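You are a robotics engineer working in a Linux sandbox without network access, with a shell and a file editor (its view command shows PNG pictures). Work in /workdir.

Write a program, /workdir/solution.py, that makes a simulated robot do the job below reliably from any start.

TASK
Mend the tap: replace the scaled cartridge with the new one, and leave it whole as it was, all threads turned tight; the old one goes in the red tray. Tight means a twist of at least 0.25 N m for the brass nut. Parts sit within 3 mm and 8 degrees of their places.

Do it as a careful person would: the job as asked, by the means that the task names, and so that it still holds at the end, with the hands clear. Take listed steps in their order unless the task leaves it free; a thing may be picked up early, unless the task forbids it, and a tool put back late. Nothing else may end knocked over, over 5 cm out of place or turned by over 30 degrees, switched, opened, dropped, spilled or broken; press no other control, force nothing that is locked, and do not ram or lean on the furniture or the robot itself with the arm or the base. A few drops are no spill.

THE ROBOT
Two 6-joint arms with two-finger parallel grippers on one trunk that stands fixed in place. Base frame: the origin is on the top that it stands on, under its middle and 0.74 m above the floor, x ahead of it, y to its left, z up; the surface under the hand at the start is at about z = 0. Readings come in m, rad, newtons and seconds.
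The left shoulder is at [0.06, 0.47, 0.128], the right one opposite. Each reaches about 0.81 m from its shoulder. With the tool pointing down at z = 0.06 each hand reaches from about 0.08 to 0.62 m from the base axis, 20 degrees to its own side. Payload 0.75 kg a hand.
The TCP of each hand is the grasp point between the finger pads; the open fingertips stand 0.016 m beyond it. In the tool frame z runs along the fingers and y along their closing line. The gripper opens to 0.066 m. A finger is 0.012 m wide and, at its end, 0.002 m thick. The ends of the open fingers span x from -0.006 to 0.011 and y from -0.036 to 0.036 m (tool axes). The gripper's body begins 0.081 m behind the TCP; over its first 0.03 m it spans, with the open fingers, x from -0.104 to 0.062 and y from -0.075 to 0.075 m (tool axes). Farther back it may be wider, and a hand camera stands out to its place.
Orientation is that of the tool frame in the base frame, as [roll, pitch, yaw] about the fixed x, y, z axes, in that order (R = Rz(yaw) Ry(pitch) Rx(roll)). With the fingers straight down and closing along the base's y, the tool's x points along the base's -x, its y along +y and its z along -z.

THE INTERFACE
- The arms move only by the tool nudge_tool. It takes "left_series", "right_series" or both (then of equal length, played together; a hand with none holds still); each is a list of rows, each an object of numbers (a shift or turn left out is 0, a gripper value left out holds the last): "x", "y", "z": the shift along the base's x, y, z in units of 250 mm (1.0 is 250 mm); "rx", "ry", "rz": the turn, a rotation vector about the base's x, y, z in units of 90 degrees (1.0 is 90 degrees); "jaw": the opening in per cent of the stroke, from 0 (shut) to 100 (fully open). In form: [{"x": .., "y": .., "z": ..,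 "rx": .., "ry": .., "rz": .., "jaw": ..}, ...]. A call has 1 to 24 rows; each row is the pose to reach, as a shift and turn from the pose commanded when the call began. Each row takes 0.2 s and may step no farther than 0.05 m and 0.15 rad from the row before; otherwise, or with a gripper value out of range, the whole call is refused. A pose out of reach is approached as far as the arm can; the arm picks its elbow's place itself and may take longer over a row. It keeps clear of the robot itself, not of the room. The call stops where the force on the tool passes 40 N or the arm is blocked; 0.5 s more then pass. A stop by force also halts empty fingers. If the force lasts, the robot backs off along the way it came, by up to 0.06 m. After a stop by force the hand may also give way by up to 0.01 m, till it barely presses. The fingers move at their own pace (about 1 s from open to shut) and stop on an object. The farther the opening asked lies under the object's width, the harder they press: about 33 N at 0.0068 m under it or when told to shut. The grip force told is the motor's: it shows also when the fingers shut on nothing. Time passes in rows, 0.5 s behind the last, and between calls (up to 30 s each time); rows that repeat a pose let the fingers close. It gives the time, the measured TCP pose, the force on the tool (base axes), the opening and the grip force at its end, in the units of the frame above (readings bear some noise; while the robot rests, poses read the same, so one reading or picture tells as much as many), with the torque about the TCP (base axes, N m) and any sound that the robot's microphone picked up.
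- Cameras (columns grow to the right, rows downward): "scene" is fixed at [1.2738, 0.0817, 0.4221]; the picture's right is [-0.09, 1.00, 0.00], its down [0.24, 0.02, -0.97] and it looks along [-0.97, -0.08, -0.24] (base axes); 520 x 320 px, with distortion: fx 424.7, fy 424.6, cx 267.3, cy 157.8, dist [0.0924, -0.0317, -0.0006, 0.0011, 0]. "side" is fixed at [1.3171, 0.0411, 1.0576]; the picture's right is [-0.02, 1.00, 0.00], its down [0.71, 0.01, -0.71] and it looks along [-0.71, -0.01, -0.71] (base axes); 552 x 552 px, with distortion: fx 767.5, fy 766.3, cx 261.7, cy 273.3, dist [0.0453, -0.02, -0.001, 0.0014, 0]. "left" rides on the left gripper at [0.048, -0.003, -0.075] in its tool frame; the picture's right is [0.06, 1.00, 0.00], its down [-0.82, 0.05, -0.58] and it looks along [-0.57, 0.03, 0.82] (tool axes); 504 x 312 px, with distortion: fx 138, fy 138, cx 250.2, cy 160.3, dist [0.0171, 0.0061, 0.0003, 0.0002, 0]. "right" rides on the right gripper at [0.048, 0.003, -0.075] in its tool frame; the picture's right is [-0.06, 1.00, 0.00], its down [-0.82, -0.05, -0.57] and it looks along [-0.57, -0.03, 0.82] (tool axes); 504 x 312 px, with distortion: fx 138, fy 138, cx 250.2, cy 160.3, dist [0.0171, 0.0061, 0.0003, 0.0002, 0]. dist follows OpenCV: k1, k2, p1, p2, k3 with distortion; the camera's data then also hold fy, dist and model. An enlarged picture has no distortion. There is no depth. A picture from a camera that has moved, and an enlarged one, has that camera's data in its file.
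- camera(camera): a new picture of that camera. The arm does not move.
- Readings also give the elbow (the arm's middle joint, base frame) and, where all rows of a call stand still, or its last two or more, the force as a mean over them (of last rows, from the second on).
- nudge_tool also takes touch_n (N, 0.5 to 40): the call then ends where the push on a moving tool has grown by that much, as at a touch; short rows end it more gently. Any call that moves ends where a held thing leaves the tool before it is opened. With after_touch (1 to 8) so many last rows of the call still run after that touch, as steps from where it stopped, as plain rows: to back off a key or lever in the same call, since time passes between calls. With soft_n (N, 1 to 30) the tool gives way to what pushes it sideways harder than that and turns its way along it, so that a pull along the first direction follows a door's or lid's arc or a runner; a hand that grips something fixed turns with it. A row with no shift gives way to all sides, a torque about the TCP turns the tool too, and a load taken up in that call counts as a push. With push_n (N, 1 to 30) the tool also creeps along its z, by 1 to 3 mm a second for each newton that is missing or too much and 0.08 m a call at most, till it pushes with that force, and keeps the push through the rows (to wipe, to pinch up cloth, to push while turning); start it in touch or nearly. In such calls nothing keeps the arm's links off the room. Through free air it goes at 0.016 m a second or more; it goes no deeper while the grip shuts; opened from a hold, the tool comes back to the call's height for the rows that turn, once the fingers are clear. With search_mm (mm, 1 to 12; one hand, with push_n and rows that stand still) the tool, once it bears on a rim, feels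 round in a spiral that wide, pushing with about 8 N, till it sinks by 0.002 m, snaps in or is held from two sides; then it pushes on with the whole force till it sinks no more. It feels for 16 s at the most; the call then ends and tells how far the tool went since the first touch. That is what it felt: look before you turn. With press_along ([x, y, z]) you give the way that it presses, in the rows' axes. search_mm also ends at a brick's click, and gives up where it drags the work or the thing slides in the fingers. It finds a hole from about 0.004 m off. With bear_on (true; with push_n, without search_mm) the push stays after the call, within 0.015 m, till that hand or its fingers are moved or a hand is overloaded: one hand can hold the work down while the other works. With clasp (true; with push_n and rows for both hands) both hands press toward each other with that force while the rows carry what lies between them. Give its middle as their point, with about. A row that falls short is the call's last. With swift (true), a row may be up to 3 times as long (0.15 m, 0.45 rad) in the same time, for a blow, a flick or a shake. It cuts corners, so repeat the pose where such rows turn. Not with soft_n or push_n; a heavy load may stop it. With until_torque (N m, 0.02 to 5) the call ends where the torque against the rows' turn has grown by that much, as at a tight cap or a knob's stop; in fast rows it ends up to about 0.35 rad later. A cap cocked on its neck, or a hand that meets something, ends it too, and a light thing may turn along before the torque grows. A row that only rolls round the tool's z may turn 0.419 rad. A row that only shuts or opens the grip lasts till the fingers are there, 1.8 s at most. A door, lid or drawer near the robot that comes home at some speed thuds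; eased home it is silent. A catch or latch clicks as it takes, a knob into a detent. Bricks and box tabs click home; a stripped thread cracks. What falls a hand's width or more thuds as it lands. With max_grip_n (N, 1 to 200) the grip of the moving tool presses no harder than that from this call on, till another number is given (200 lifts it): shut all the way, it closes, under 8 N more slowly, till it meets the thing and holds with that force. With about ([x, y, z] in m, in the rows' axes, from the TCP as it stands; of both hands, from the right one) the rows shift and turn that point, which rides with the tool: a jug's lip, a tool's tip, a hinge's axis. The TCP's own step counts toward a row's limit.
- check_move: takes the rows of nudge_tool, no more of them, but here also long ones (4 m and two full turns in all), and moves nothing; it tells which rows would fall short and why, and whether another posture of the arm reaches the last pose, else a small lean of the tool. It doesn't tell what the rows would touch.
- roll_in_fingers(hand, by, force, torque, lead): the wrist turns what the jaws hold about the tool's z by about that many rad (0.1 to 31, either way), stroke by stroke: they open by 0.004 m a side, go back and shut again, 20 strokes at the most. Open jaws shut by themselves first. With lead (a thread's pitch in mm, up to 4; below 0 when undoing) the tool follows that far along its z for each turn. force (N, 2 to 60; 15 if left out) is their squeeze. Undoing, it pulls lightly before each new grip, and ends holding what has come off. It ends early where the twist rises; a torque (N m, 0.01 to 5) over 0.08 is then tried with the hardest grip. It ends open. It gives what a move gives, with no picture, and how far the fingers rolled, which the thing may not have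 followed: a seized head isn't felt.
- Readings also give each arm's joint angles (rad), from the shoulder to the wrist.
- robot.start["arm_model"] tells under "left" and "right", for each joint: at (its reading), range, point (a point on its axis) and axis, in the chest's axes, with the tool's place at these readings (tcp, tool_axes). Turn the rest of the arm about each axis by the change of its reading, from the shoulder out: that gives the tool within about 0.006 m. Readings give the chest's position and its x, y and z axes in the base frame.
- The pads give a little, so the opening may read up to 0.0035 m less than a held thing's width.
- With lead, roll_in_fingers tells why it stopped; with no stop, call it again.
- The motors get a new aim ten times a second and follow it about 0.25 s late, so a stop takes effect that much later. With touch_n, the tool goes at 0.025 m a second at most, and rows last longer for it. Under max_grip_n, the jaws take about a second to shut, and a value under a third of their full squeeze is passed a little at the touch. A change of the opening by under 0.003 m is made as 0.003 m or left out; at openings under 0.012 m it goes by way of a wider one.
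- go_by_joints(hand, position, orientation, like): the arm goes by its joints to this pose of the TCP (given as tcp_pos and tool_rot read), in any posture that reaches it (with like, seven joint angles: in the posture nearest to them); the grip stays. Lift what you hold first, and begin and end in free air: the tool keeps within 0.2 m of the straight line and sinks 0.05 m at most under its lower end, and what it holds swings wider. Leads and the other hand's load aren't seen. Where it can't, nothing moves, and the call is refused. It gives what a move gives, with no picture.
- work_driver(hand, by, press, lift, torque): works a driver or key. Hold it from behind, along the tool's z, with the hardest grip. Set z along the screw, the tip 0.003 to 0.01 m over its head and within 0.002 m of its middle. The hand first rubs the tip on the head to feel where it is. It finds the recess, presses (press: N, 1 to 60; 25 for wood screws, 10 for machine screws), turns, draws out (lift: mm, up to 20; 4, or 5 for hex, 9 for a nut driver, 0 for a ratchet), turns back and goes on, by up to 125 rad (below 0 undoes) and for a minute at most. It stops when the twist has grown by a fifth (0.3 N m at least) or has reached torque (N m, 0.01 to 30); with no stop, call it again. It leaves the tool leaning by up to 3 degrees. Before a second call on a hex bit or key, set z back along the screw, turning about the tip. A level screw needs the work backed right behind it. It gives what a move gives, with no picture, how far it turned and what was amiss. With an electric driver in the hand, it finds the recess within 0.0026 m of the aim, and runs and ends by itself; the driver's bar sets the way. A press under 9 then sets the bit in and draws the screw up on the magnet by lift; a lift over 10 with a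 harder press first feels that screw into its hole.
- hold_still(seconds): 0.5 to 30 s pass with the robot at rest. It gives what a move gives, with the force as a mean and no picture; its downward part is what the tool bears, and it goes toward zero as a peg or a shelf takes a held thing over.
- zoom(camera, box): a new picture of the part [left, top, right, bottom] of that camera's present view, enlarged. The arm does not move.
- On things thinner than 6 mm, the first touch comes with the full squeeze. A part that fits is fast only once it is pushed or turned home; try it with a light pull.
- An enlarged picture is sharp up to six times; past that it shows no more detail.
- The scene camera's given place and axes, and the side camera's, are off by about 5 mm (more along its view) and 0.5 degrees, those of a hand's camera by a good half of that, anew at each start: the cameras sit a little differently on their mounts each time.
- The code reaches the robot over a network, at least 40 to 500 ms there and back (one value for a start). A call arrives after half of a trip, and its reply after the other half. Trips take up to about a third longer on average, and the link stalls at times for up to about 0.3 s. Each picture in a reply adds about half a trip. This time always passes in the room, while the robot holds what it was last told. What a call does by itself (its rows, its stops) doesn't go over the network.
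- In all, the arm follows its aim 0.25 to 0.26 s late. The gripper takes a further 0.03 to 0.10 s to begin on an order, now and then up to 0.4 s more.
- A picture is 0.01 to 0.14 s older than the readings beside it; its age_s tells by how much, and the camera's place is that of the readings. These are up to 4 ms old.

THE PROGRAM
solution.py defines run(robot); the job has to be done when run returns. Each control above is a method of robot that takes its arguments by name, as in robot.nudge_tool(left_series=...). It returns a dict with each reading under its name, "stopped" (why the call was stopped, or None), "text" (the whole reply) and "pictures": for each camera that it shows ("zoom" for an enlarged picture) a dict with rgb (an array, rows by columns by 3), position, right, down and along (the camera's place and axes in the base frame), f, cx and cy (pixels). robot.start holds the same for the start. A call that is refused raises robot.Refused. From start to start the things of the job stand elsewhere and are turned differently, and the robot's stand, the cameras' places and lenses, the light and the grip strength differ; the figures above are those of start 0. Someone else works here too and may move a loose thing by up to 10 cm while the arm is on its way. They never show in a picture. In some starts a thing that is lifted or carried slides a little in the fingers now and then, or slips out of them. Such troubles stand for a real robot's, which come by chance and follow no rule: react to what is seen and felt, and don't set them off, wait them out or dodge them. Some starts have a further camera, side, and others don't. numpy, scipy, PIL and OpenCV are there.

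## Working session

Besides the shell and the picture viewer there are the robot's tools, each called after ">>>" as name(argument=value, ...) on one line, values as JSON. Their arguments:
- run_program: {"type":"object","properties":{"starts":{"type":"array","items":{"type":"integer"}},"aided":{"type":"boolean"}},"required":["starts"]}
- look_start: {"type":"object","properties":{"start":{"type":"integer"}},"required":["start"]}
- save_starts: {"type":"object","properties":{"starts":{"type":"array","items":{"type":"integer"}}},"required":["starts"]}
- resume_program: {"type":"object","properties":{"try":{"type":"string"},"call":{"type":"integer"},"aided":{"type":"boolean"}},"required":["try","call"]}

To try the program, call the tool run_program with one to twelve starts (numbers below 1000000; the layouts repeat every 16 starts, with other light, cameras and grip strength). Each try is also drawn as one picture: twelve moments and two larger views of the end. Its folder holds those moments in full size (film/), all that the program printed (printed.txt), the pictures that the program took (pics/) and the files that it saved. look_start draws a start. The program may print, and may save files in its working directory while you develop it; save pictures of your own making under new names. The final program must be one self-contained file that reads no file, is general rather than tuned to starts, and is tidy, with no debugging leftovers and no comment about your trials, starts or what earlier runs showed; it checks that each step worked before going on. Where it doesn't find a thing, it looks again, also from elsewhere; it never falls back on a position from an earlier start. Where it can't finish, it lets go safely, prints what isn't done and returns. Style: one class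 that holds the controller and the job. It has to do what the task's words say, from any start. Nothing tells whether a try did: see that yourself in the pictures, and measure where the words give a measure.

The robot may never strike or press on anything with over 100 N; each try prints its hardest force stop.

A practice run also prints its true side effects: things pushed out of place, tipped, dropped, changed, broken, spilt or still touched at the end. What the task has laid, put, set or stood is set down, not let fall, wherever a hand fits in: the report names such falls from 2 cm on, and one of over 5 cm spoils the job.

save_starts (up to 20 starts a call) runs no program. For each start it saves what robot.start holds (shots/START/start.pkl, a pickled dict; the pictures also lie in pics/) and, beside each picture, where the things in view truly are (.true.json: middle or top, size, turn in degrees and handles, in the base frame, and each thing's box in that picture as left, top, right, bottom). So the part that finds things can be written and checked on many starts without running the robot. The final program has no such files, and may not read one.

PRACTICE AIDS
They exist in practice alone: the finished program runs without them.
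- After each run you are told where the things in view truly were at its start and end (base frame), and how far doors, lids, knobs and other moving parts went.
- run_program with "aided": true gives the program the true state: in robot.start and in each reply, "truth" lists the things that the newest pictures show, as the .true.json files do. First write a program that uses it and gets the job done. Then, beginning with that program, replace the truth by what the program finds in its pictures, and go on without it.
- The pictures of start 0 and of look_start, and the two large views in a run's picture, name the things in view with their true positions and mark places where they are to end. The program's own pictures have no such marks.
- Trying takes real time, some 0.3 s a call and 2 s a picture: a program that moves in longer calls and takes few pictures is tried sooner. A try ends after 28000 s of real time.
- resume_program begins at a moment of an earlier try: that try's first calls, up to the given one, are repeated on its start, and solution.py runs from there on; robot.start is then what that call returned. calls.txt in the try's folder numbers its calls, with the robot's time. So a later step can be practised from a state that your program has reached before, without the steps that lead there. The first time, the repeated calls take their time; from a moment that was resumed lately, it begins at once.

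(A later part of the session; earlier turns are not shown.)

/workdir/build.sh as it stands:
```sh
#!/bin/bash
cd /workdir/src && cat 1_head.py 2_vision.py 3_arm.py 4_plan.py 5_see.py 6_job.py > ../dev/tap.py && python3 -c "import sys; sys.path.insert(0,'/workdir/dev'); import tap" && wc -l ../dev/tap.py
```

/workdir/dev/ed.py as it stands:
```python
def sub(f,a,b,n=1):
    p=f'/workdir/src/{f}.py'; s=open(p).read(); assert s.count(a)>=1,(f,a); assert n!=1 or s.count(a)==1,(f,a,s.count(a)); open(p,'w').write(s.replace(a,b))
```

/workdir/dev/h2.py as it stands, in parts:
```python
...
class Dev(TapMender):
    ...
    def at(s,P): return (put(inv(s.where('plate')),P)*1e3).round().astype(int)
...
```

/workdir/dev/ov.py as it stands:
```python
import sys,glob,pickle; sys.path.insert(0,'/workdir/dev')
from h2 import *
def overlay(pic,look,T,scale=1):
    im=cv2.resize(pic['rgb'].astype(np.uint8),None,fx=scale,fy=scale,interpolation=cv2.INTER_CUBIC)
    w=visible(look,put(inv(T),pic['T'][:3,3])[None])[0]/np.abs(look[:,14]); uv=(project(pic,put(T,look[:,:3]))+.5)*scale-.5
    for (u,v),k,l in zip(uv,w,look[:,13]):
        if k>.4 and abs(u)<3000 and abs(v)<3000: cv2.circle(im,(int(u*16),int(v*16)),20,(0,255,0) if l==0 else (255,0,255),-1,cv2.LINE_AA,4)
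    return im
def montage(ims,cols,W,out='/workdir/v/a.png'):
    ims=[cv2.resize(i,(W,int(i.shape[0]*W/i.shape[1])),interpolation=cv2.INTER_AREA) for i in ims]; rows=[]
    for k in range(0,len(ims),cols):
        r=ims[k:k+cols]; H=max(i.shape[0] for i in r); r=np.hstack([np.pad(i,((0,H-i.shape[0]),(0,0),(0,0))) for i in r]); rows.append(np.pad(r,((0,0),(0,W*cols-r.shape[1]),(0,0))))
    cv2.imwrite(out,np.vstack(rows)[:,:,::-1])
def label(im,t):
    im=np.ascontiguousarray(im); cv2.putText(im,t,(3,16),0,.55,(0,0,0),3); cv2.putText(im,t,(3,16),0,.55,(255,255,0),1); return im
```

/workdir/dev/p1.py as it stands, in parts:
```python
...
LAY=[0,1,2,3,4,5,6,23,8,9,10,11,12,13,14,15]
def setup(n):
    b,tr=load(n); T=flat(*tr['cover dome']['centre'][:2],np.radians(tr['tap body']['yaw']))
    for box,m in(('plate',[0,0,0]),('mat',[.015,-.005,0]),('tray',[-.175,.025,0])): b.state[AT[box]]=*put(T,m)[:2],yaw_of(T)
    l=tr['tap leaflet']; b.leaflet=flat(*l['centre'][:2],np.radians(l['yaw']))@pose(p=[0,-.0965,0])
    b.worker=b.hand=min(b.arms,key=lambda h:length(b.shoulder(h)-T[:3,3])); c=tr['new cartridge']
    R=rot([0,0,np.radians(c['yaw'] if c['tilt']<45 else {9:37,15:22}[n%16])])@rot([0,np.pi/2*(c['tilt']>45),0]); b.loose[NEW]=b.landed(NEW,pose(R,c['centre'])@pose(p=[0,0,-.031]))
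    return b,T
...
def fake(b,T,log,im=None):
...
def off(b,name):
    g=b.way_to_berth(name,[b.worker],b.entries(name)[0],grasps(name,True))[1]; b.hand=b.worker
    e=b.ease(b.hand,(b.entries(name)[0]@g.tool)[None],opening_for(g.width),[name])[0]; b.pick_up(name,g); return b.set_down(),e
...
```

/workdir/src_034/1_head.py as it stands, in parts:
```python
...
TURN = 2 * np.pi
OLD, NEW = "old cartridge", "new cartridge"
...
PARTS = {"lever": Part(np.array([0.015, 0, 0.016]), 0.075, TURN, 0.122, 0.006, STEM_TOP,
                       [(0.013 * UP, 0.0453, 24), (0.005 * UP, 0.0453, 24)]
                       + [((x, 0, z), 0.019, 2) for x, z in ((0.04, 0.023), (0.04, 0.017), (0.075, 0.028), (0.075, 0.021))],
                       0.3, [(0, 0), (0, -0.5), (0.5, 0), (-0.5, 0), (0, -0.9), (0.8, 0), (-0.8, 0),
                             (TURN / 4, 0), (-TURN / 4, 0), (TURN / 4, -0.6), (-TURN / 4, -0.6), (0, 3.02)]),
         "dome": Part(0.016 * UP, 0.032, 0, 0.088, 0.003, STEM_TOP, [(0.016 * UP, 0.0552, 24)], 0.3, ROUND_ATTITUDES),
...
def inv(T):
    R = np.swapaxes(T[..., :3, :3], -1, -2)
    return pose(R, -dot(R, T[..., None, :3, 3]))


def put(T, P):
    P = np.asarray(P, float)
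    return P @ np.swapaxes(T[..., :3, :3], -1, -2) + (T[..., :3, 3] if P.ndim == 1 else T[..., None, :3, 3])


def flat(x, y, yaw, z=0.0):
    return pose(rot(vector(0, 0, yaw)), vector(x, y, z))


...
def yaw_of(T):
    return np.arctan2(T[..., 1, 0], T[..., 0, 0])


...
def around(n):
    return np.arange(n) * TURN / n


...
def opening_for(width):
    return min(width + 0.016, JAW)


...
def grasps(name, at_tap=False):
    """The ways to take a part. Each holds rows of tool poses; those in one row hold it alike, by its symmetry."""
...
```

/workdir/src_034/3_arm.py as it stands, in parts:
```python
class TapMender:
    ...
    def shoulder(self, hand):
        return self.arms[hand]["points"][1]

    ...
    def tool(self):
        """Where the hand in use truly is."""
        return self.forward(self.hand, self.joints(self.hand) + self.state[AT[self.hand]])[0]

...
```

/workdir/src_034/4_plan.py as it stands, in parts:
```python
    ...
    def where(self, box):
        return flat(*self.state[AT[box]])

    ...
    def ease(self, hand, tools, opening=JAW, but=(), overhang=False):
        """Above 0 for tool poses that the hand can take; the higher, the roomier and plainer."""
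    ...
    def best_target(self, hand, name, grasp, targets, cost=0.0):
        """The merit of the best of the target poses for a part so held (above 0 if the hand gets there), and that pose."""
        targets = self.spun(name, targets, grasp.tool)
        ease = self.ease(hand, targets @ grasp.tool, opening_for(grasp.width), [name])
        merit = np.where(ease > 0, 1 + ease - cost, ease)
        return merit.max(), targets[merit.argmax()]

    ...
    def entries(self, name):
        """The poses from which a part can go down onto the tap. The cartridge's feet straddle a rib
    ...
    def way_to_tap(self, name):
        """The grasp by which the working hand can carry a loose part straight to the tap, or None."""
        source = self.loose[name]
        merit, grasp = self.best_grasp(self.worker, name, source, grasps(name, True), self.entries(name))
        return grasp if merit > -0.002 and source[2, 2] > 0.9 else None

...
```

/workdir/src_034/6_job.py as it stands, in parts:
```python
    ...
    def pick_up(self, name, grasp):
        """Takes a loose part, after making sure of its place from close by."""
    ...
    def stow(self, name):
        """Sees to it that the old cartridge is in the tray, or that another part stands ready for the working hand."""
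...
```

View /workdir/v/a.png

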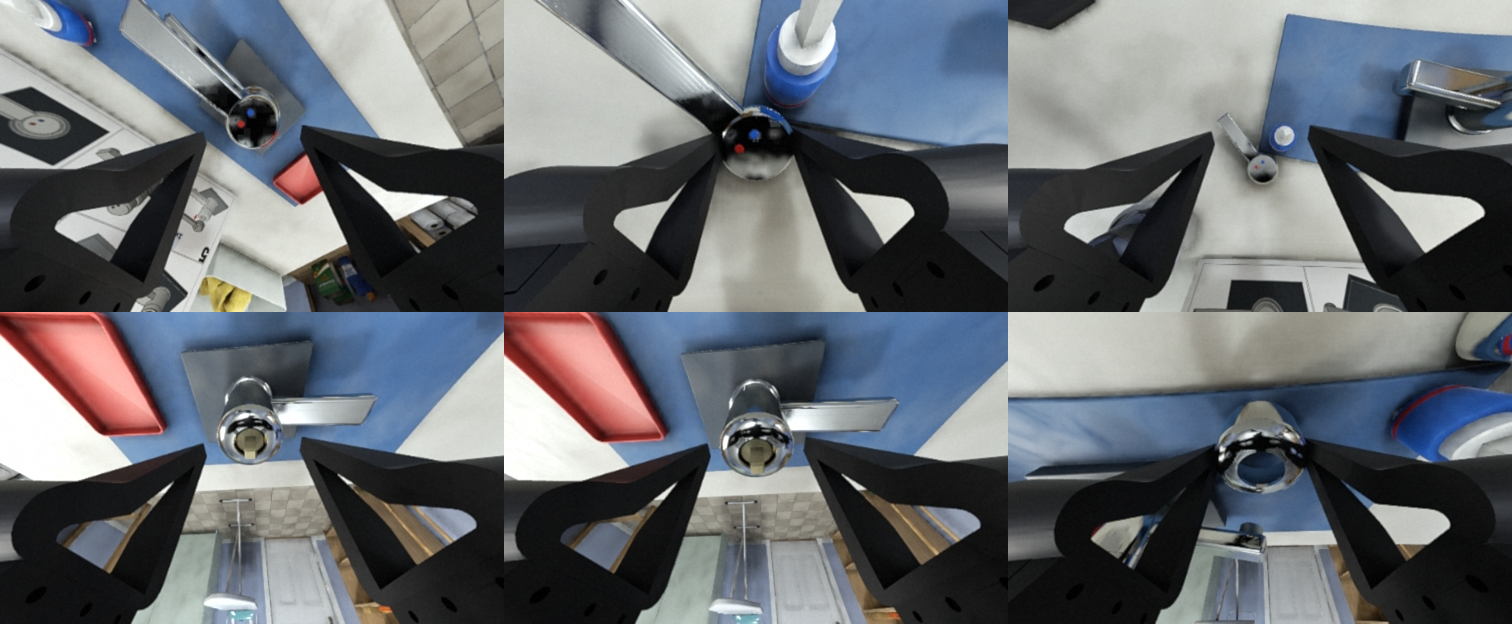

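```bash
cd /workdir/dev; cat s1.py p1.py ed.py; cat > q1.py <<'E'
from h2 import *
import sys
class R: start={}
def load(run,n=None):
    sn=pickle.load(open(f'../runs/{run}/snaps.pkl','rb'))
    if n is None: print(list(sn)); n=max(sn)
    return Dev(R(),load=f'../runs/{run}/snaps.pkl',n=n)
if __name__=='__main__':
    s=load('034_start121',695); np.set_printoptions(precision=1)
    print(s.wrong_yaw, s.at(s.leaflet[:3,3]))
    (tools,w),=grasps(NEW,True); print(tools.shape)
    tools=tools.reshape(-1,4,4)
    for e in s.where('plate')@flat(0,0,around(4),.105):
        print((s.ease(s.worker,e@tools,opening_for(w),[NEW])*1e3).reshape(-1,4).T)
E
export OMP_NUM_THREADS=1 OPENBLAS_NUM_THREADS=1; python3 q1.py
```

```text
# offline: work place finding on the saved starts
import sys,pickle,glob,json,time; sys.path.insert(0,'/workdir/dev')
from tap import *
np.set_printoptions(precision=1,suppress=True,linewidth=170)
class R:
    class Refused(Exception): pass
    def __init__(s,st): s.start=st
def load(n,side=True):
    st=pickle.load(open(f'/workdir/shots/{n}/start.pkl','rb'))
    if not side: st['pictures'].pop('side',None)
    tr={}
    for f in glob.glob(f'/workdir/shots/{n}/pics/*.true.json'):
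        for t in json.load(open(f))['things']:
            if 'centre' in t: tr[t['name']]=t
    return TapMender(R(st)),tr
ALL=sorted(int(p.split('/')[-1]) for p in glob.glob('/workdir/shots/*') if glob.glob(p+'/start.pkl'))
if __name__=='__main__':
  for n in ALL:
    for side in (False,True):
        b,tr=load(n,side); t=time.time()
        pics=[b.picture(c,b.shots[c]) for c in b.fixed_cameras()]
        ok=b.find_work_place(pics); true=np.r_[tr['cover dome']['centre'][:2],np.radians(tr['tap body']['yaw'])]
        sc=rating(pics,LOOKS['work place'],b.where('plate')[None],0)[0]
        e=lambda:((b.state[AT['plate']]-true+np.pi)%TURN-np.pi)*[1e3,1e3,57.3]
        e0=e(); f=[b.register(p,(14,7,4,3)) for p in pics]
        print(n,ok,'%.2f'%sc,e0,e(),f,'%.1fs'%(time.time()-t))
# offline: the whole sequence of places on every layout
from ov import *
from s1 import load
LAY=[0,1,2,3,4,5,6,23,8,9,10,11,12,13,14,15]
def setup(n):
    b,tr=load(n); T=flat(*tr['cover dome']['centre'][:2],np.radians(tr['tap body']['yaw']))
    for box,m in(('plate',[0,0,0]),('mat',[.015,-.005,0]),('tray',[-.175,.025,0])): b.state[AT[box]]=*put(T,m)[:2],yaw_of(T)
    l=tr['tap leaflet']; b.leaflet=flat(*l['centre'][:2],np.radians(l['yaw']))@pose(p=[0,-.0965,0])
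    b.worker=b.hand=min(b.arms,key=lambda h:length(b.shoulder(h)-T[:3,3])); c=tr['new cartridge']
    R=rot([0,0,np.radians(c['yaw'] if c['tilt']<45 else {9:37,15:22}[n%16])])@rot([0,np.pi/2*(c['tilt']>45),0]); b.loose[NEW]=b.landed(NEW,pose(R,c['centre'])@pose(p=[0,0,-.031]))
    return b,T
def draw(im,b,T,name,col,tool=None):
    px=lambda P:tuple(((put(inv(T),P)[:2]*[1,-1]+[.25,.24])*1e3).astype(int))
    for so in SOLIDS[name]: cv2.polylines(im,[cv2.convexHull(np.array([px(p) for p in put(b.pose_of(name),outline(so))]))],True,col,2)
    if tool is not None:
        for s in(-1,1): cv2.line(im,px(put(tool,[-.006,s*.035,.008])),px(put(tool,[.006,s*.035,.008])),col,2)
        cv2.line(im,px(put(tool,[0,0,0])),px(put(tool,[0,0,-.1])),col,1)
def fake(b,T,log,im=None):
    ln=lambda t:np.arccos(-t[2,2])
    def pick(name,g):
        tool=b.pose_of(name)@g.tool; log.append(f'{b.hand[0]}{g.width*1e3:.0f} {ln(tool):.2f}/{abs(tool[2,1]):.1f}')
        if im is not None: draw(im,b,T,name,(90,90,200),tool)
        b.loose.pop(name,0); b.on_tap.pop(name,0); b.held=name; b.hold=inv(g.tool); b.held_width=g.width; b.tool=lambda:tool
    def setd():
        t=b.berth(); name=b.held; tool=t@inv(b.hold); e=b.ease(b.hand,tool[None],opening_for(b.held_width))[0]; b.held=None; tilt=np.arccos(t[2,2].clip(-1,1))
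        if tilt<1: t=b.landed(name,flat(*t[:2,3],yaw_of(t)))
        b.loose[name]=t; log.append(f'>{tilt:.1f} {ln(tool):.2f} e{e*1e3:.0f}'); return tool
    def over(h): b.hand=h
    b.pick_up,b.set_down,b.take_over=pick,setd,over
def off(b,name):
    g=b.way_to_berth(name,[b.worker],b.entries(name)[0],grasps(name,True))[1]; b.hand=b.worker
    e=b.ease(b.hand,(b.entries(name)[0]@g.tool)[None],opening_for(g.width),[name])[0]; b.pick_up(name,g); return b.set_down(),e
def play(n):
    b,T=setup(n); im=np.full((440,640,3),60,np.uint8); px=lambda P:tuple(((put(inv(T),P)[:2]*[1,-1]+[.25,.24])*1e3).astype(int))
    cv2.rectangle(im,(180,185),(320,295),(200,200,200)); cv2.rectangle(im,(15,135),(515,355),(100,100,255)); cv2.line(im,px(put(b.leaflet,[-.21,0,0])),px(put(b.leaflet,[.21,0,0])),(255,255,255),2)
    log=[]; t=time.time(); fake(b,T,log,im)
    try:
        b.stow(NEW); draw(im,b,T,NEW,(80,160,255))
        for name,col in(('lever',(255,255,255)),('dome',(0,230,0)),('nut',(230,180,0)),(OLD,(230,60,60))):
            log.append('|'); tool,e=off(b,name); log.append(f't{e*1e3:.0f}'); draw(im,b,T,name,col,tool); b.stow(name)
        log.append('| back')
        for name in(NEW,'nut','dome','lever'):
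            if not b.way_to_tap(name): b.stow(name)
            g=b.way_to_tap(name); log.append(f'{np.arccos(-g.tool[2,2]):.2f}'); b.loose.pop(name); b.on_tap[name]=np.eye(4)
    except (GiveUp,Retry) as e: log.append('FAIL '+str(e))
    print(n,' '.join(log),'%.0fs'%(time.time()-t),flush=True)
    return label(im,str(n))
if __name__=='__main__':
    from multiprocessing import Pool
    montage(Pool(2).map(play,[int(a) for a in sys.argv[1:]] or LAY),4,480)
def sub(f,a,b,n=1):
    p=f'/workdir/src/{f}.py'; s=open(p).read(); assert s.count(a)>=1,(f,a); assert n!=1 or s.count(a)==1,(f,a,s.count(a)); open(p,'w').write(s.replace(a,b))
1.5707963267948963 [ 74 196   0]
(7, 4, 4, 4)
[[-10.2  -7.2  -6.6  -8.4 -14.1 -21.7 -30.3]
 [-25.2 -25.8 -26.2 -26.4 -26.3 -50.3 -73.9]
 [-30.3 -21.7 -14.1  -8.4  -6.6  -7.2 -10.2]
 [-73.9 -50.3 -24.3  -8.4  19.   18.3  17.5]]
[[-25.2 -25.8 -26.2 -26.4 -26.3 -50.3 -73.9]
 [-30.3 -21.7 -14.1  -8.4  -6.6  -7.2 -10.2]
 [-73.9 -50.3 -24.3  -8.4  19.   18.3  17.5]
 [-10.2  -7.2  -6.6  -8.4 -14.1 -21.7 -30.3]]
[[-30.3 -21.7 -14.1  -8.4  -6.6  -7.2 -10.2]
 [-73.9 -50.3 -24.3  -8.4  19.   18.3  17.5]
 [-10.2  -7.2  -6.6  -8.4 -14.1 -21.7 -30.3]
 [-25.2 -25.8 -26.2 -26.4 -26.3 -50.3 -73.9]]
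[[-73.9 -50.3 -24.3  -8.4  19.   18.3  17.5]
 [-10.2  -7.2  -6.6  -8.4 -14.1 -21.7 -30.3]
 [-25.2 -25.8 -26.2 -26.4 -26.3 -50.3 -73.9]
 [-30.3 -21.7 -14.1  -8.4  -6.6  -7.2 -10.2]]
```

```bash
cd /workdir/dev; export OMP_NUM_THREADS=1 OPENBLAS_NUM_THREADS=1; cat > e1.py <<'E'
from ed import sub
sub('1_head','''.reshape(-1, ways if part.period < TURN else 1, 4, 4)''','''.reshape(-1, ways if part.period < TURN and ways > 4 else 1, 4, 4)''')
sub('1_head','''those in one row hold it alike, by its symmetry."""''','''those in one row hold it alike, as it is round."""''')
sub('4_plan','''        """How easily a part let go in these poses is taken again: upright, by the working hand; else by
        either hand, from as near its top as may be."""
''','''        """How easily a part let go in these poses is taken again: upright, by the working hand, and the new
        cartridge as it has to be held at the tap; else by either hand, from as near its top as may be."""
        if name == NEW and poses[0, 2, 2] > 0.99:
            tools = grasps(name, True)[0].tool[:, 0]
            at_tap = self.ease(self.worker, self.entries(name)[:, None] @ tools, but=PARTS).max(0)
            return self.ease(self.worker, poses[:, None] @ tools[np.argsort(-at_tap)[:4]], but=[name]).max(1)
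''')
sub('4_plan','''        self.held = None
        return name
''','''        self.held = None
        if name == NEW:
            self.wrong_yaw = None
        return name
''')
E
python3 e1.py && ../build.sh && cat > q2.py <<'E'
from p1 import *
def play2(n):
    b,T=setup(n); log=[]; t=time.time(); fake(b,T,log)
    try:
        b.stow(NEW)
        for name in('lever','dome','nut',OLD):
            off(b,name); b.stow(name)
        log.append('| back')
        for k in range(2):
            if not b.way_to_tap(NEW): b.stow(NEW)
            g=b.way_to_tap(NEW); b.hand=b.worker
            e0=b.ease(b.hand,(b.loose[NEW]@g.tool)[None],opening_for(g.width),[NEW],True)[0]
            b.pick_up(NEW,g); m,e=b.best_target(b.hand,NEW,g,b.entries(NEW)); log.append(f'e{e0*1e3:.0f} in {(m%1 if m>0 else m)*1e3:.0f} |')
            b.held=None; b.wrong_yaw=yaw_of(inv(T)@e); b.loose[NEW]=T@flat(0,0,b.wrong_yaw,.078)
    except (GiveUp,Retry) as e: log.append('FAIL '+str(e))
    s=' '.join(log); print(n,s[:s.index('| back')][:60] if '| back' in s else '',s[s.find('| back'):],'%.0fs'%(time.time()-t),flush=True)
if __name__=='__main__':
    from multiprocessing import Pool
    Pool(2).map(play2,[int(a) for a in sys.argv[1:]] or LAY)
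E
time python3 q2.py
```

```text
1810 ../dev/tap.py
0 r45 0.15/0.0 >0.0 0.15 e19 r55 0.15/0.0 >0.0 0.15 e19 r49 0. | back r8 0.45/0.0 e12 in 18 | r8 0.15/0.0 e13 in 19 | 3s
2 l34 0.00/0.0 >0.0 0.00 e20 r45 0.15/0.0 >0.0 0.15 e19 r55 0. | back r8 0.15/0.0 e19 in 19 | r8 0.15/0.0 e13 in 19 | 3s
1 r45 0.15/0.0 >0.0 0.15 e19 r55 0.15/0.0 >0.0 0.15 e19 r49 0. | back r8 0.45/0.0 e15 in 18 | r8 0.15/0.0 e12 in 19 | 3s
3 l34 0.00/0.0 >0.0 nan e20 r45 0.15/0.0 >0.0 0.15 e19 r55 0.1 | back r8 0.15/0.0 e19 in 19 | r8 0.15/0.0 e13 in 19 | 3s
4 r45 0.15/0.0 >0.0 0.15 e19 r55 0.15/0.0 >0.0 0.15 e19 r49 0. | back r8 0.15/0.0 e19 in 19 | r8 0.15/0.0 e13 in 19 | 3s
6 r45 0.00/0.0 >0.0 0.00 e19 r55 0.00/0.0 >0.0 0.00 e20 r49 0. | back r8 0.45/0.0 e10 in 17 | r8 0.00/0.0 e20 in 19 | 3s
5 r45 0.00/0.0 >0.0 0.00 e19 r55 0.00/0.0 >0.0 0.00 e20 r49 0. | back r8 0.30/0.0 e18 in 18 | r8 0.00/0.0 e20 in 19 | 2s
23 l34 0.00/0.0 >0.0 0.00 e20 r45 0.15/0.0 >0.0 0.15 e18 r55 0. | back r8 0.15/0.0 e19 in 19 | r8 0.15/0.0 e13 in 19 | 3s
8 l34 0.00/0.0 >0.0 0.00 e20 r45 0.15/0.0 >0.0 0.15 e18 r55 0. | back r8 0.15/0.0 e19 in 19 | r8 0.15/0.0 e13 in 19 | 3s
10 l34 0.00/0.0 >0.0 0.00 e20 r45 0.15/0.0 >0.0 0.15 e19 r55 0. | back r8 0.15/0.0 e19 in 19 | r8 0.15/0.0 e13 in 19 | 5s
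9 l34 0.71/0.3 >0.0 0.90 e14 r45 0.15/0.0 >0.0 0.15 e19 r55 0. | back r8 0.15/0.0 e19 in 19 | r8 0.15/0.0 e12 in 19 | 5s
11 l34 0.00/0.0 >0.0 0.00 e20 r45 0.15/0.0 >0.0 0.15 e19 r55 0. | back r8 0.15/0.0 e19 in 19 | r8 0.15/0.0 e13 in 19 | 4s
12 l34 0.00/0.0 >0.0 0.00 e20 r45 0.15/0.0 >0.0 0.15 e19 r55 0. | back r8 0.15/0.0 e19 in 19 | r8 0.15/0.0 e13 in 19 | 3s
13 r45 0.15/0.0 >0.0 0.15 e19 r55 0.15/0.0 >0.0 0.15 e19 r49 0. | back r8 0.30/0.0 e17 in 18 | r8 0.15/0.0 e13 in 19 | 1s
14 r45 0.15/0.0 >0.0 0.15 e19 r55 0.15/0.0 >0.0 0.15 e19 r49 0. | back r8 0.15/0.0 e19 in 19 | r8 0.15/0.0 e12 in 19 | 3s
15 l34 0.67/0.0 >0.0 0.90 e14 r45 0.15/0.0 >0.0 0.15 e18 r55 0. | back r8 0.15/0.0 e19 in 19 | r8 0.15/0.0 e13 in 19 | 3s/workdir/dev/p1.py:19: RuntimeWarning: invalid value encountered in arccos
  ln=lambda t:np.arccos(-t[2,2])

real	0m27.576s
user	0m47.734s
sys	0m2.589s
```

```bash
cd /workdir/dev; export OMP_NUM_THREADS=1 OPENBLAS_NUM_THREADS=1; grep -n "leant\|leaflet err" ../runs/034_start121/full.txt | cut -c1-200; cat > q3.py <<'E'
from q1 import *
import p1
s=load('034_start121',695); b,T=p1.setup(9); b.on_tap={}
for x in (s,b):
    print(x.arm_radius,x.where('plate')[:2,3]*1e3,np.degrees(yaw_of(x.where('plate'))),put(inv(x.where('plate')),x.leaflet[:3,3])*1e3,np.degrees(yaw_of(inv(x.where('plate'))@x.leaflet)),put(inv(x.where('plate')),x.shoulder('right'))*1e3)
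    (tools,w),=grasps(NEW,True); tools=tools.reshape(-1,4,4)
    print((x.ease('right',x.where('plate')@flat(0,0,0,.078)@tools,opening_for(w),[NEW])*1e3).reshape(-1,4).T)
    print((x.ease('right',x.where('plate')@flat(0,0,0,.105)@tools,opening_for(w),[NEW])*1e3).reshape(-1,4).T)
E
python3 q3.py
```

```text
2:[0 0s] leaflet err [-4.7 -0.1] 0.1
3:[11 26s] leaflet err [-4.2  0.1] -0.0
0.026 [454.3 -91.8] 135.40502494389145 [ 74.2 195.7   0. ] -5.5303710830682595 [ 15.3 546.3 128. ]
[[ -1.1   9.6  11.3  11.9   9.4  -6.  -16.8]
 [-25.  -25.7 -26.1 -26.4 -26.3 -41.2 -65.6]
 [-16.8  -6.    9.4  11.9  11.3   9.6  -1.1]
 [-65.6 -41.2 -14.6  12.5  19.   18.3  17.5]]
[[-10.2  -7.2  -6.6  -8.4 -14.1 -21.7 -30.3]
 [-25.2 -25.8 -26.2 -26.4 -26.3 -50.3 -73.9]
 [-30.3 -21.7 -14.1  -8.4  -6.6  -7.2 -10.2]
 [-73.9 -50.3 -24.3  -8.4  19.   18.3  17.5]]
0.026 [453. -92.] 135.0 [ 75.7 197.3   0. ] -4.999999999999988 [ 10.5 545.3 128. ]
[[ -0.3  10.   11.8  12.5  10.3  -2.3 -12.1]
 [-26.3 -26.8 -27.1 -27.2 -27.2 -40.2 -64.6]
 [-12.1  -2.3  10.3  12.5  11.8   9.9  -0.3]
 [-64.6 -40.2 -13.6  13.1  19.   18.3  17.5]]
[[-10.7  -6.6  -4.8  -5.3  -9.6 -15.9 -23.6]
 [-26.4 -26.9 -27.1 -27.2 -27.2 -49.3 -72.9]
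 [-23.6 -15.9  -9.6  -5.3  -4.8  -6.6 -10.7]
 [-72.9 -49.3 -23.3  -5.3  19.   18.3  17.5]]
```

```bash
cd /workdir/runs; for f in 03[1-4]_*/full.txt; do if grep -q "cartridge sits too high" $f; then echo "== $f"; grep -A22 "cartridge sits too high" $f | grep "closed on new\|let go new\|lowered new\|trying" | cut -c1-130; fi; done
```

```text
== 031_start11/full.txt
the new cartridge sits too high; trying again
[244 433s] closed on new cartridge r [  0.1   3.9 139.4] tilt [ -0.1 -18.5] hd -90 F [-0.4, -1.1, 0.0] Mz 0.0 w 0.0079
[264 461s] lowered new cartridge high 0.3 calls 7 r [  3.1   1.1 135.1] tilt [-17.9  -0. ] hd -180 F [2.8, 2.8, 1.2] Mz -0.03 w 0.
[264 461s] let go new cartridge tilt 0 r [  3.1   1.1 135.1] tilt [-17.9  -0. ] hd -180 F [2.8, 2.8, 1.2] Mz -0.03 w 0.0079
== 031_start12/full.txt
the new cartridge sits too high; trying again
[248 458s] closed on new cartridge r [ -0.4   0.4 138.6] tilt [-0.5 -7.7] hd -88 F [0.5, 0.1, 0.5] Mz -0.03 w 0.0078
[273 505s] lowered new cartridge high 1.3 calls 13 r [ -3.8   0.7 137.2] tilt [-3.4 -0.2] hd -180 F [4.4, 3.9, 2.1] Mz -0.03 w 0.0
[273 505s] let go new cartridge tilt 0 r [ -3.8   0.7 137.2] tilt [-3.4 -0.2] hd -180 F [4.4, 3.9, 2.1] Mz -0.03 w 0.0078
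== 031_start23/full.txt
the new cartridge sits too high; trying again
[309 566s] closed on new cartridge r [  0.3   1.8 139.7] tilt [ -0.5 -10.3] hd -89 F [2.2, 1.6, 2.1] Mz 0.04 w 0.0078
[330 597s] lowered new cartridge high 0.5 calls 7 r [  1.8   0.  137.4] tilt [-9.5 -0.2] hd -180 F [-2.4, -2.2, -2.0] Mz 0.01 w 0.
[330 597s] let go new cartridge tilt 0 r [  1.8   0.  137.4] tilt [-9.5 -0.2] hd -180 F [-2.4, -2.2, -2.0] Mz 0.01 w 0.0078
== 031_start8/full.txt
the new cartridge sits too high; trying again
[287 529s] closed on new cartridge r [ -0.3   3.6 138.6] tilt [ -1.3 -17.3] hd -93 F [-2.8, -1.9, -0.4] Mz 0.01 w 0.0078
[312 574s] lowered new cartridge high 2.7 calls 13 r [ -1.6   0.5 139.6] tilt [-10.   -0.3] hd -180 F [2.7, 4.3, 4.9] Mz 0.04 w 0.
[312 574s] let go new cartridge tilt 0 r [ -1.6   0.5 139.6] tilt [-10.   -0.3] hd -180 F [2.7, 4.3, 4.9] Mz 0.04 w 0.0078
== 032_start2/full.txt
the new cartridge sits too high; trying again
[253 422s] closed on new cartridge r [  0.8  -0.  141.1] tilt [-0.5 -7.6] hd -90 F [-1.3, -1.5, 0.5] Mz 0.0 w 0.0078
[276 457s] lowered new cartridge high 0.4 calls 9 r [  0.9   1.1 138.1] tilt [-8.9  0.1] hd 180 F [-3.2, -4.1, -2.3] Mz 0.02 w 0.0
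[276 457s] let go new cartridge tilt 0 r [  0.9   1.1 138.1] tilt [-8.9  0.1] hd 180 F [-3.2, -4.1, -2.3] Mz 0.02 w 0.0078
== 032_start23/full.txt
the new cartridge sits too high; trying again
[237 417s] closed on new cartridge r [  0.3   2.4 140.5] tilt [-0.3 -1. ] hd -90 F [-3.0, -2.3, -0.1] Mz 0.0 w 0.0078
[259 453s] lowered new cartridge high 1.2 calls 8 r [ -1.7   0.9 136.4] tilt [ 0.6 -0.3] hd 0 F [-2.6, -1.6, -3.5] Mz 0.0 w 0.0078
[259 453s] let go new cartridge tilt 0 r [ -1.7   0.9 136.4] tilt [ 0.6 -0.3] hd 0 F [-2.6, -1.6, -3.5] Mz 0.0 w 0.0078
== 032_start3/full.txt
the new cartridge sits too high; trying again
[238 382s] closed on new cartridge r [  0.8   4.  142.4] tilt [ -1.5 -18.2] hd -96 F [-0.2, -0.8, -0.3] Mz -0.03 w 0.0081
[261 417s] lowered new cartridge high 1.5 calls 9 r [  1.7   0.1 138.9] tilt [-17.   -0.4] hd 180 F [-0.2, -0.4, -1.2] Mz 0.02 w 0
[261 417s] let go new cartridge tilt 1 r [  1.7   0.1 138.9] tilt [-17.   -0.4] hd 180 F [-0.2, -0.4, -1.2] Mz 0.02 w 0.0079
== 032_start5/full.txt
the new cartridge sits too high; trying again
[224 483s] closed on new cartridge r [ -0.7  -0.2 141.2] tilt [ 1.5 -0.1] hd -6 F [-0.7, -0.8, -0.5] Mz 0.03 w 0.0078
[240 512s] lowered new cartridge high 0.2 calls 7 r [  1.    0.  137.3] tilt [0.2 1.2] hd 90 F [-0.4, -1.5, -1.6] Mz 0.0 w 0.0078
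[240 512s] let go new cartridge tilt 0 r [  1.    0.  137.3] tilt [0.2 1.2] hd 90 F [-0.4, -1.5, -1.6] Mz 0.0 w 0.0078
== 032_start6/full.txt
the new cartridge sits too high; trying again
[216 370s] closed on new cartridge r [  0.7   0.3 139.7] tilt [0.6 0. ] hd -1 F [0.3, 0.8, -0.1] Mz -0.03 w 0.0078
[232 392s] lowered new cartridge high 0.3 calls 7 r [  0.9   0.4 135.3] tilt [0.3 0.4] hd 90 F [-0.6, -1.8, 1.7] Mz 0.04 w 0.0078
[232 392s] let go new cartridge tilt 0 r [  0.9   0.4 135.3] tilt [0.3 0.4] hd 90 F [-0.6, -1.8, 1.7] Mz 0.04 w 0.0078
== 033_start102/full.txt
the new cartridge sits too high; trying again
[209 438s] closed on new cartridge r [ -1.8  -0.6 141.2] tilt [ 1.5 -0.2] hd -4 F [0.1, -0.3, 0.5] Mz 0.0 w 0.0079
[228 476s] lowered new cartridge high 0.1 calls 9 r [  0.7  -0.7 137.6] tilt [0.1 0.6] hd 90 F [0.1, -1.4, 1.6] Mz 0.02 w 0.0079
[228 476s] let go new cartridge tilt 0 r [  0.7  -0.7 137.6] tilt [0.1 0.6] hd 90 F [0.1, -1.4, 1.6] Mz 0.02 w 0.0079
== 033_start103/full.txt
the new cartridge sits too high; trying again
[244 405s] closed on new cartridge r [  0.9   1.4 140.7] tilt [ -0.8 -10.2] hd -91 F [-1.3, -1.5, -0.8] Mz 0.01 w 0.0078
[263 435s] lowered new cartridge high -0.6 calls 9 r [  1.8   0.7 137. ] tilt [-9.9 -0.1] hd 180 F [0.7, 0.9, 1.2] Mz 0.02 w 0.007
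[263 435s] let go new cartridge tilt 0 r [  1.8   0.7 137. ] tilt [-9.9 -0.1] hd 180 F [0.7, 0.9, 1.2] Mz 0.02 w 0.0078
== 033_start107/full.txt
the new cartridge sits too high; trying again
[247 422s] closed on new cartridge r [  0.4   1.7 140.3] tilt [ 0.1 -9.9] hd -89 F [2.5, 3.3, 0.5] Mz 0.01 w 0.0079
[266 455s] lowered new cartridge high 10.6 calls 9 r [  1.3   0.4 149.2] tilt [-9.4 -0.5] hd -180 F [2.3, 2.8, 0.3] Mz -0.06 w 0.0
[285 480s] lowered new cartridge high 1.8 calls 7 r [  1.5  -0.4 141. ] tilt [-10.1  -0.2] hd 180 F [-4.4, -4.6, -2.2] Mz 0.02 w 0
[285 480s] let go new cartridge tilt 0 r [  1.5  -0.4 141. ] tilt [-10.1  -0.2] hd 180 F [-4.4, -4.6, -2.2] Mz 0.02 w 0.0079
== 033_start108/full.txt
the new cartridge sits too high; trying again
[242 420s] closed on new cartridge r [  0.8   5.7 139.7] tilt [ -0.7 -19.1] hd -91 F [-0.7, -0.8, -0.6] Mz 0.01 w 0.0079
[261 449s] lowered new cartridge high 1.2 calls 9 r [  3.2   0.7 136.1] tilt [-17.3  -0.4] hd 180 F [2.5, 2.5, 1.1] Mz -0.01 w 0.0
[261 449s] let go new cartridge tilt 0 r [  3.2   0.7 136.1] tilt [-17.3  -0.4] hd 180 F [2.5, 2.5, 1.1] Mz -0.01 w 0.0079
== 034_start115/full.txt
the new cartridge sits too high; trying again
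[431 955s] closed on new cartridge r [ -0.1   2.  139.4] tilt [ -0.7 -10.3] hd -92 F [0.2, 1.4, 0.4] Mz 0.0 w 0.008
[447 984s] lowered new cartridge high 0.4 calls 7 r [  0.8   0.2 136.6] tilt [-9.3 -0.1] hd 180 F [-3.0, -3.9, -2.3] Mz 0.01 w 0.0
[447 984s] let go new cartridge tilt 0 r [  0.8   0.2 136.6] tilt [-9.3 -0.1] hd 180 F [-3.0, -3.9, -2.3] Mz 0.01 w 0.008
dropped nut; trying again
== 034_start118/full.txt
the new cartridge sits too high; trying again
[442 862s] closed on new cartridge r [ -0.2  -0.6 139.9] tilt [ 1.1 -0. ] hd -3 F [-0.9, -1.3, -0.9] Mz 0.02 w 0.0078
[459 890s] lowered new cartridge high -1.0 calls 9 r [ -0.1  -1.1 135.7] tilt [0.1 1.1] hd 90 F [1.1, 1.8, 1.2] Mz -0.01 w 0.0078
[459 890s] let go new cartridge tilt 0 r [ -0.1  -1.1 135.7] tilt [0.1 1.1] hd 90 F [1.1, 1.8, 1.2] Mz -0.01 w 0.0078
dropped nut; trying again
== 034_start120/full.txt
the new cartridge sits too high; trying again
[456 827s] closed on new cartridge r [  0.3   3.5 142.1] tilt [ -0.6 -17.4] hd -92 F [1.0, 0.6, 0.4] Mz -0.02 w 0.0079
dropped new cartridge; trying again
[486 881s] closed on new cartridge r [ -0.    2.4 138.6] tilt [ -0.3 -10. ] hd -91 F [0.9, 1.8, 0.5] Mz -0.01 w 0.0079
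[501 899s] lowered new cartridge high 2.1 calls 7 r [  0.3   1.3 138.4] tilt [-0.  -9.4] hd -90 F [-0.5, -0.2, -1.2] Mz -0.01 w 0.
[501 899s] let go new cartridge tilt 1 r [  0.3   1.3 138.4] tilt [-0.  -9.4] hd -90 F [-0.5, -0.2, -1.2] Mz -0.01 w 0.0079
the new cartridge sits too high; trying again
[516 914s] closed on new cartridge r [  0.4   1.8 139.1] tilt [-0.3 -9.7] hd -91 F [2.7, 2.3, 0.8] Mz 0.03 w 0.0079
[532 937s] lowered new cartridge high -0.7 calls 7 r [ -1.5  -0.1 134.8] tilt [ 9.5 -0.5] hd 0 F [2.0, 1.3, 0.8] Mz 0.01 w 0.0079
[532 937s] let go new cartridge tilt 1 r [ -1.5  -0.1 134.8] tilt [ 9.5 -0.5] hd 0 F [2.0, 1.3, 0.8] Mz 0.01 w 0.0079
== 034_start121/full.txt
the new cartridge sits too high; trying again
[706 1362s] closed on new cartridge r [ -1.1   2.5 141.1] tilt [ -0.3 -17.8] hd -91 F [0.3, -0.7, 1.0] Mz -0.02 w 0.0079
[713 1374s] let go new cartridge tilt 0 r [203.4  -4.7  70.9] tilt [  8.3 -14.5] hd -60 F [-0.8, -0.1, 6.8] Mz 0.0 w 0.0079
[730 1394s] closed on new cartridge r [203.   -4.   70.4] tilt [  8.4 -14.9] hd -61 F [0.8, 2.1, -0.4] Mz -0.01 w 0.0079
[736 1401s] let go new cartridge tilt 0 r [204.1  -4.9  70.4] tilt [  7.9 -14.1] hd -60 F [-1.0, -0.3, 7.7] Mz 0.0 w 0.0079
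[753 1421s] closed on new cartridge r [202.4  -3.9  70.1] tilt [  9.4 -13.9] hd -56 F [0.9, 2.4, -0.2] Mz 0.02 w 0.0079
[759 1428s] let go new cartridge tilt 0 r [203.4  -4.7  70. ] tilt [  8.  -13.9] hd -60 F [-2.4, -4.6, 0.8] Mz 0.02 w 0.0079
```

```bash
cd /workdir/runs; grep -n "" 034_start117/full.txt | sed -n '/===== put_on lever/,$p' | cut -c1-200
```

```text
118:[435 822s] ===== put_on lever
119:[439 830s] locate lever [0.84, 0.57] [-194  -97   24] tilt 0/0 err [ 0.7  0.  -0.5] yaw 0
120:[442 834s] locate lever [0.82, 0.51] [-194  -97   24] tilt 0/0 err [ 0.6 -0.1 -0.4] yaw 0
121:[446 841s] closed on lever r [-202.   -84.6   29.1] tilt [ 0.2 -0.1] hd -59 F [-0.3, -0.8, -0.6] Mz 0.01 w 0.0454
122:[448 843s] hold lever [0.85, 0.86] d [ 0.9 -0.2] -0.0 tilt 0/0 err [-0.7 -0.6 -0.2] yaw -0
123:[449 847s] TEXT nudge_tool ['heard: thud']
124:[450 849s] DROP lever [-193  -97  179]
125:dropped lever; trying again
126:[450 849s] search lever [-193  -97  179]
127:[458 863s] suspects: truth [-183 -115   26] tilt 0 rank 1 off 5 
128:[467 878s] examine lever 0.83 spot [-202  -89   28] tilt 0/0 err [ 1.1 -0.8 -0.7] yaw 0
129:[471 893s] locate lever [0.85, 0.54] [-194  -98   24] tilt 0/0 err [ 0.9 -1.8 -0.5] yaw -1
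130:[474 896s] locate lever [0.83, 0.54] [-194  -97   24] tilt 0/0 err [ 0.6 -1.  -0.6] yaw 1
131:[478 904s] closed on lever r [-201.7  -84.7   29.7] tilt [ 0.1 -0.2] hd -58 F [0.5, -0.1, 0.1] Mz 0.0 w 0.0454
132:[480 906s] hold lever [0.84, 0.85] d [ 0.4 -1.3] -0.0 tilt 0/0 err [-0.2 -1.2  0.4] yaw 1
133:[484 915s] hold lever [0.74, 0.79] d [1.3 0.2] 5.2 tilt 6/5 err [ 1.3 -1.1 -0.4] yaw -2
134:[487 918s] hold lever [0.88, 0.88] d [ 0.1 -0.1] 0.0 tilt 0/0 err [ 0.1 -0.8  0.1] yaw -0
135:[493 929s] lowered lever high 1.8 calls 5 r [  0.4   0.2 144.5] tilt [5.5 0.1] hd 2 F [-1.5, -2.4, 2.8] Mz 0.0 w 0.0454
136:[493 929s] let go lever tilt 0 r [  0.4   0.2 144.5] tilt [5.5 0.1] hd 2 F [-1.5, -2.4, 2.8] Mz 0.0 w 0.0454
137:[499 935s] seen lever 0.73 rise 1.3 tilt 0/0 err [ 1.1 -1.9 -0.1] yaw -0
138:[499 935s] ===== push_lever_home
139:[506 949s] bore 24 r [ -5.6  -2.7 161.7] tilt [7.6 1.3] hd 18 F [0.1, 0.4, 0.9] Mz 0.0 w 0.0
140:[507 951s] STOP nudge_tool stopped in row 8 (right hand): the force on the tool passed its limit at 40 N (the reading
141:[508 953s] bore 30 r [ -6.3  -2.2 161.9] tilt [7.8 0.6] hd 18 F [-0.1, 0.4, -1.3] Mz 0.01 w 0.0
142:[509 955s] STOP nudge_tool stopped in row 8 (right hand): the force on the tool passed its limit at 40 N (the reading
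143:[510 957s] bore 36 r [ -7.7  -2.8 161.4] tilt [ 7.9 -0.2] hd 19 F [0.4, 1.0, -0.9] Mz -0.01 w 0.0
144:[520 973s] closed on lever r [  0.8  -0.1 143.5] tilt [0.3 0. ] hd -0 F [0.9, 2.3, 2.6] Mz 0.01 w 0.0454
145:[522 975s] hold lever [0.89, 0.89] d [ 0.2 -1.7] 0.0 tilt 0/0 err [ 0.8 -0.7  0.5] yaw -1
146:[523 980s] TEXT nudge_tool ['heard: thud']
147:[524 982s] DROP lever [103 -22 183]
148:dropped lever; trying again
149:[524 982s] search lever [103 -22 183]
150:[532 997s] suspects: truth [90 -8 90] tilt 9 rank 0 off 17 
151:[541 1011s] examine lever 0.83 spot [75  0 90] tilt 8/9 err [ 1.5  0.2 -0.7] yaw -0
152:[544 1025s] locate lever [0.8] [ 71 -10  84] tilt 9/9 err [ 1.   0.8 -1.2] yaw 1
153:[547 1028s] locate lever [0.8] [ 70 -10  85] tilt 10/9 err [ 0.5  0.7 -0.3] yaw 1
154:[550 1034s] closed on lever r [ 55.8 -11.5  87.1] tilt [0.7 1.2] hd 5 F [0.5, 1.0, 0.2] Mz -0.03 w 0.0454
155:[552 1036s] hold lever [0.8, 0.78] d [ 0.4 -1.4] 0.0 tilt 10/9 err [-0.5  0.5  1.5] yaw 1
156:[555 1041s] hold lever [0.8, 0.8] d [-0.2  0.1] -0.0 tilt 0/2 err [ 0.6 -0.7  0.8] yaw -2
157:[559 1046s] hold lever [0.82, 0.83] d [-0.1  0.2] 0.0 tilt 0/2 err [ 1.4 -0.   0.7] yaw -1
158:[564 1055s] lowered lever high 0.9 calls 5 r [  1.3   0.  142.9] tilt [-8.6  0.4] hd 2 F [0.7, 2.0, 3.8] Mz -0.01 w 0.0454
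159:[564 1055s] let go lever tilt 1 r [  1.3   0.  142.9] tilt [-8.6  0.4] hd 2 F [0.7, 2.0, 3.8] Mz -0.01 w 0.0454
160:[570 1061s] seen lever 0.72 rise 1.3 tilt 0/0 err [ 1.1 -1.  -0.2] yaw -1
161:[577 1076s] bore 24 r [ -4.1  -1.9 161.4] tilt [7.6 1.6] hd 18 F [-0.1, 0.8, 2.4] Mz 0.02 w 0.0
162:[579 1080s] STOP nudge_tool stopped in row 1 (right hand): the force on the tool passed its limit at 40 N (the reading
163:[579 1080s] bore 30 r [ -6.   -1.7 161.2] tilt [7.5 0.7] hd 19 F [-1.4, -0.3, 3.6] Mz 0.0 w 0.0002
164:[580 1082s] STOP nudge_tool stopped in row 8 (right hand): the force on the tool passed its limit at 42 N (the reading
165:[581 1084s] bore 36 r [ -6.9  -1.8 161.3] tilt [ 7.7 -0. ] hd 19 F [0.6, 1.4, 0.0] Mz 0.0 w 0.0
166:[590 1098s] closed on lever r [  0.1  -0.1 143.6] tilt [-0.   0.1] hd 0 F [0.0, 0.2, 0.0] Mz -0.04 w 0.0454
167:[592 1100s] hold lever [0.87, 0.87] d [ 0.6 -2. ] 0.0 tilt 0/0 err [-0.6 -0.6  0.7] yaw -1
168:[596 1110s] hold lever [0.89, 0.88] d [-0. -0.] 0.0 tilt 0/1 err [-0.7 -0.8  0. ] yaw 1
169:[597 1113s] let go lever tilt 0 r [157.4 -62.4  27.7] tilt [-0.2 -0.2] hd -4 F [1.3, -1.3, 10.1] Mz 0.07 w 0.0451
170:[603 1119s] locate lever [0.81, 0.53] [172 -63  24] tilt 0/0 err [-0.3 -0.2 -0.5] yaw 1
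171:the lever didn't snap on; trying again
172:[606 1122s] locate lever [0.81, 0.53] [172 -63  24] tilt 0/0 err [-0.4 -0.4 -0.5] yaw 1
173:[609 1125s] locate lever [0.82, 0.52] [172 -63  24] tilt 0/0 err [-0.8 -0.5 -0.5] yaw 1
174:[612 1131s] closed on lever r [156.5 -62.4  29.2] tilt [ 0. -0.] hd 0 F [3.4, 3.1, 0.1] Mz -0.06 w 0.0454
175:[614 1133s] hold lever [0.87, 0.88] d [ 0.2 -0.9] -0.0 tilt 0/0 err [-0.4 -1.4  0.9] yaw 0
176:[618 1143s] hold lever [0.89, 0.89] d [-0.1  0.2] -0.0 tilt 0/0 err [ 0.  -0.6  0.4] yaw -1
177:[623 1149s] hold lever [0.89, 0.89] d [-0.1  0.1] 0.0 tilt 0/0 err [-0.4 -0.5  0.7] yaw -1
178:[629 1159s] lowered lever high 1.6 calls 5 r [  0.3   0.3 144.2] tilt [0.4 0.3] hd 1 F [0.1, 0.8, 4.6] Mz -0.02 w 0.0454
179:[629 1159s] let go lever tilt 0 r [  0.3   0.3 144.2] tilt [0.4 0.3] hd 1 F [0.1, 0.8, 4.6] Mz -0.02 w 0.0454
180:[635 1165s] seen lever 0.72 rise 1.3 tilt 0/0 err [ 1.1 -2.2 -0.3] yaw -0
181:[642 1179s] TEXT nudge_tool ['heard: snap']
182:[643 1181s] bore 24 r [ -2.2  -0.7 162.9] tilt [8.4 1.3] hd 18 F [-0.3, -1.7, 1.9] Mz 0.02 w 0.0
183:[644 1183s] ===== stand_aside
184:The tap is mended.
```

```bash
cd /workdir/runs; for f in 03[34]_*/full.txt; do echo "$f $(grep -h 'bore\|heard: snap\|seen lever' $f | tail -4 | sed 's/tilt.*hd/hd/; s/Mz.*//; s/tilt [0-9].*//' | cut -d']' -f2- | tr -d '\n' | cut -c1-260)"; done
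```

```text
033_start100/full.txt  seen lever 0.71 rise 0.5  seen lever 0.69 rise 0.3  TEXT nudge_tool ['heard: snap'] bore 24 r [  0.2   3.3 164. ] hd -92 F [-2.1, -2.0, -2.0] 
033_start101/full.txt  seen lever 0.63 rise 0.5 
033_start102/full.txt  seen lever 0.74 rise -0.2  seen lever 0.72 rise 1.3  TEXT nudge_tool ['heard: snap'] bore 24 r [ -2.8  -1.2 160.9] hd 16 F [-0.1, -0.5, -0.4] 
033_start103/full.txt  seen lever 0.63 rise 0.7  seen lever 0.63 rise 0.6  TEXT nudge_tool ['heard: snap'] bore 24 r [ -0.4   4.9 163.9] hd -90 F [-2.4, -1.9, -1.7] 
033_start104/full.txt  seen lever 0.65 rise -0.4  seen lever 0.56 rise 0.8  TEXT nudge_tool ['heard: snap'] bore 24 r [  0.2   3.1 163.5] hd -92 F [-0.7, -0.6, -1.7] 
033_start105/full.txt  seen lever 0.67 rise -0.5 
033_start106/full.txt  seen lever 0.75 rise 0.1  seen lever 0.72 rise 1.3  TEXT nudge_tool ['heard: snap'] bore 24 r [  0.2   1.9 163.5] hd -91 F [5.1, 5.5, 6.1] 
033_start107/full.txt  seen lever 0.67 rise -0.6  seen lever 0.71 rise 0.5  TEXT nudge_tool ['heard: snap'] bore 24 r [ -0.1   3.3 164.1] hd -91 F [-2.1, -3.7, -1.8] 
033_start108/full.txt  seen lever 0.78 rise -0.4  seen lever 0.72 rise 1.1  TEXT nudge_tool ['heard: snap'] bore 24 r [  0.4   1.5 162.5] hd -91 F [-0.3, -0.6, 1.0] 
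033_start109/full.txt  seen lever 0.77 rise -0.4  seen lever 0.73 rise 0.7  TEXT nudge_tool ['heard: snap'] bore 24 r [  0.9   1.9 162.3] hd -92 F [1.3, 0.8, 3.1] 
033_start110/full.txt  seen lever 0.74 rise -0.3  seen lever 0.70 rise 0.9  TEXT nudge_tool ['heard: snap'] bore 24 r [ -0.3   4.4 163.4] hd -91 F [1.9, 1.3, 1.5] 
034_start112/full.txt  seen lever 0.71 rise -0.3  seen lever 0.68 rise 0.9  TEXT nudge_tool ['heard: snap'] bore 24 r [  0.    1.9 163.6] hd -91 F [0.6, 0.4, 4.9] 
034_start113/full.txt  seen lever 0.71 rise -0.1  seen lever 0.67 rise 1.0  TEXT nudge_tool ['heard: snap'] bore 24 r [ -0.1   2.6 162.9] hd -92 F [1.2, 0.9, -0.1] 
034_start114/full.txt  seen lever 0.74 rise -0.9  seen lever 0.72 rise 1.3  TEXT nudge_tool ['heard: snap'] bore 24 r [ -0.2   1.6 163.8] hd -92 F [0.9, 1.6, 3.0] 
034_start115/full.txt  seen lever 0.74 rise -0.2  seen lever 0.71 rise 0.9  TEXT nudge_tool ['heard: snap'] bore 24 r [ -0.2   2.4 162.5] hd -91 F [-2.4, -2.0, -1.1] 
034_start116/full.txt  seen lever 0.72 rise 0.1  seen lever 0.68 rise 1.1  TEXT nudge_tool ['heard: snap'] bore 24 r [ -0.8   2.4 163.4] hd -91 F [-1.7, -0.7, -0.8] 
034_start117/full.txt  bore 36 r [ -6.9  -1.8 161.3] hd 19 F [0.6, 1.4, 0.0]  seen lever 0.72 rise 1.3  TEXT nudge_tool ['heard: snap'] bore 24 r [ -2.2  -0.7 162.9] hd 18 F [-0.3, -1.7, 1.9] 
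034_start118/full.txt  seen lever 0.78 rise -0.2  seen lever 0.74 rise 1.5  TEXT nudge_tool ['heard: snap'] bore 24 r [ -2.2  -1.4 162.8] hd 16 F [-0.1, -0.5, 3.2] 
034_start120/full.txt  seen lever 0.72 rise -0.4  seen lever 0.67 rise 0.4  TEXT nudge_tool ['heard: snap'] bore 24 r [ -0.1   2.2 163.6] hd -90 F [-0.4, -0.1, 1.5] 
034_start121/full.txt  seen lever 0.42 rise -0.6 
034_start122/full.txt  seen lever 0.75 rise -0.1  seen lever 0.75 rise 1.4  TEXT nudge_tool ['heard: snap'] bore 24 r [  0.5   1.5 163.2] hd -91 F [-2.9, -2.3, -1.9] 
```

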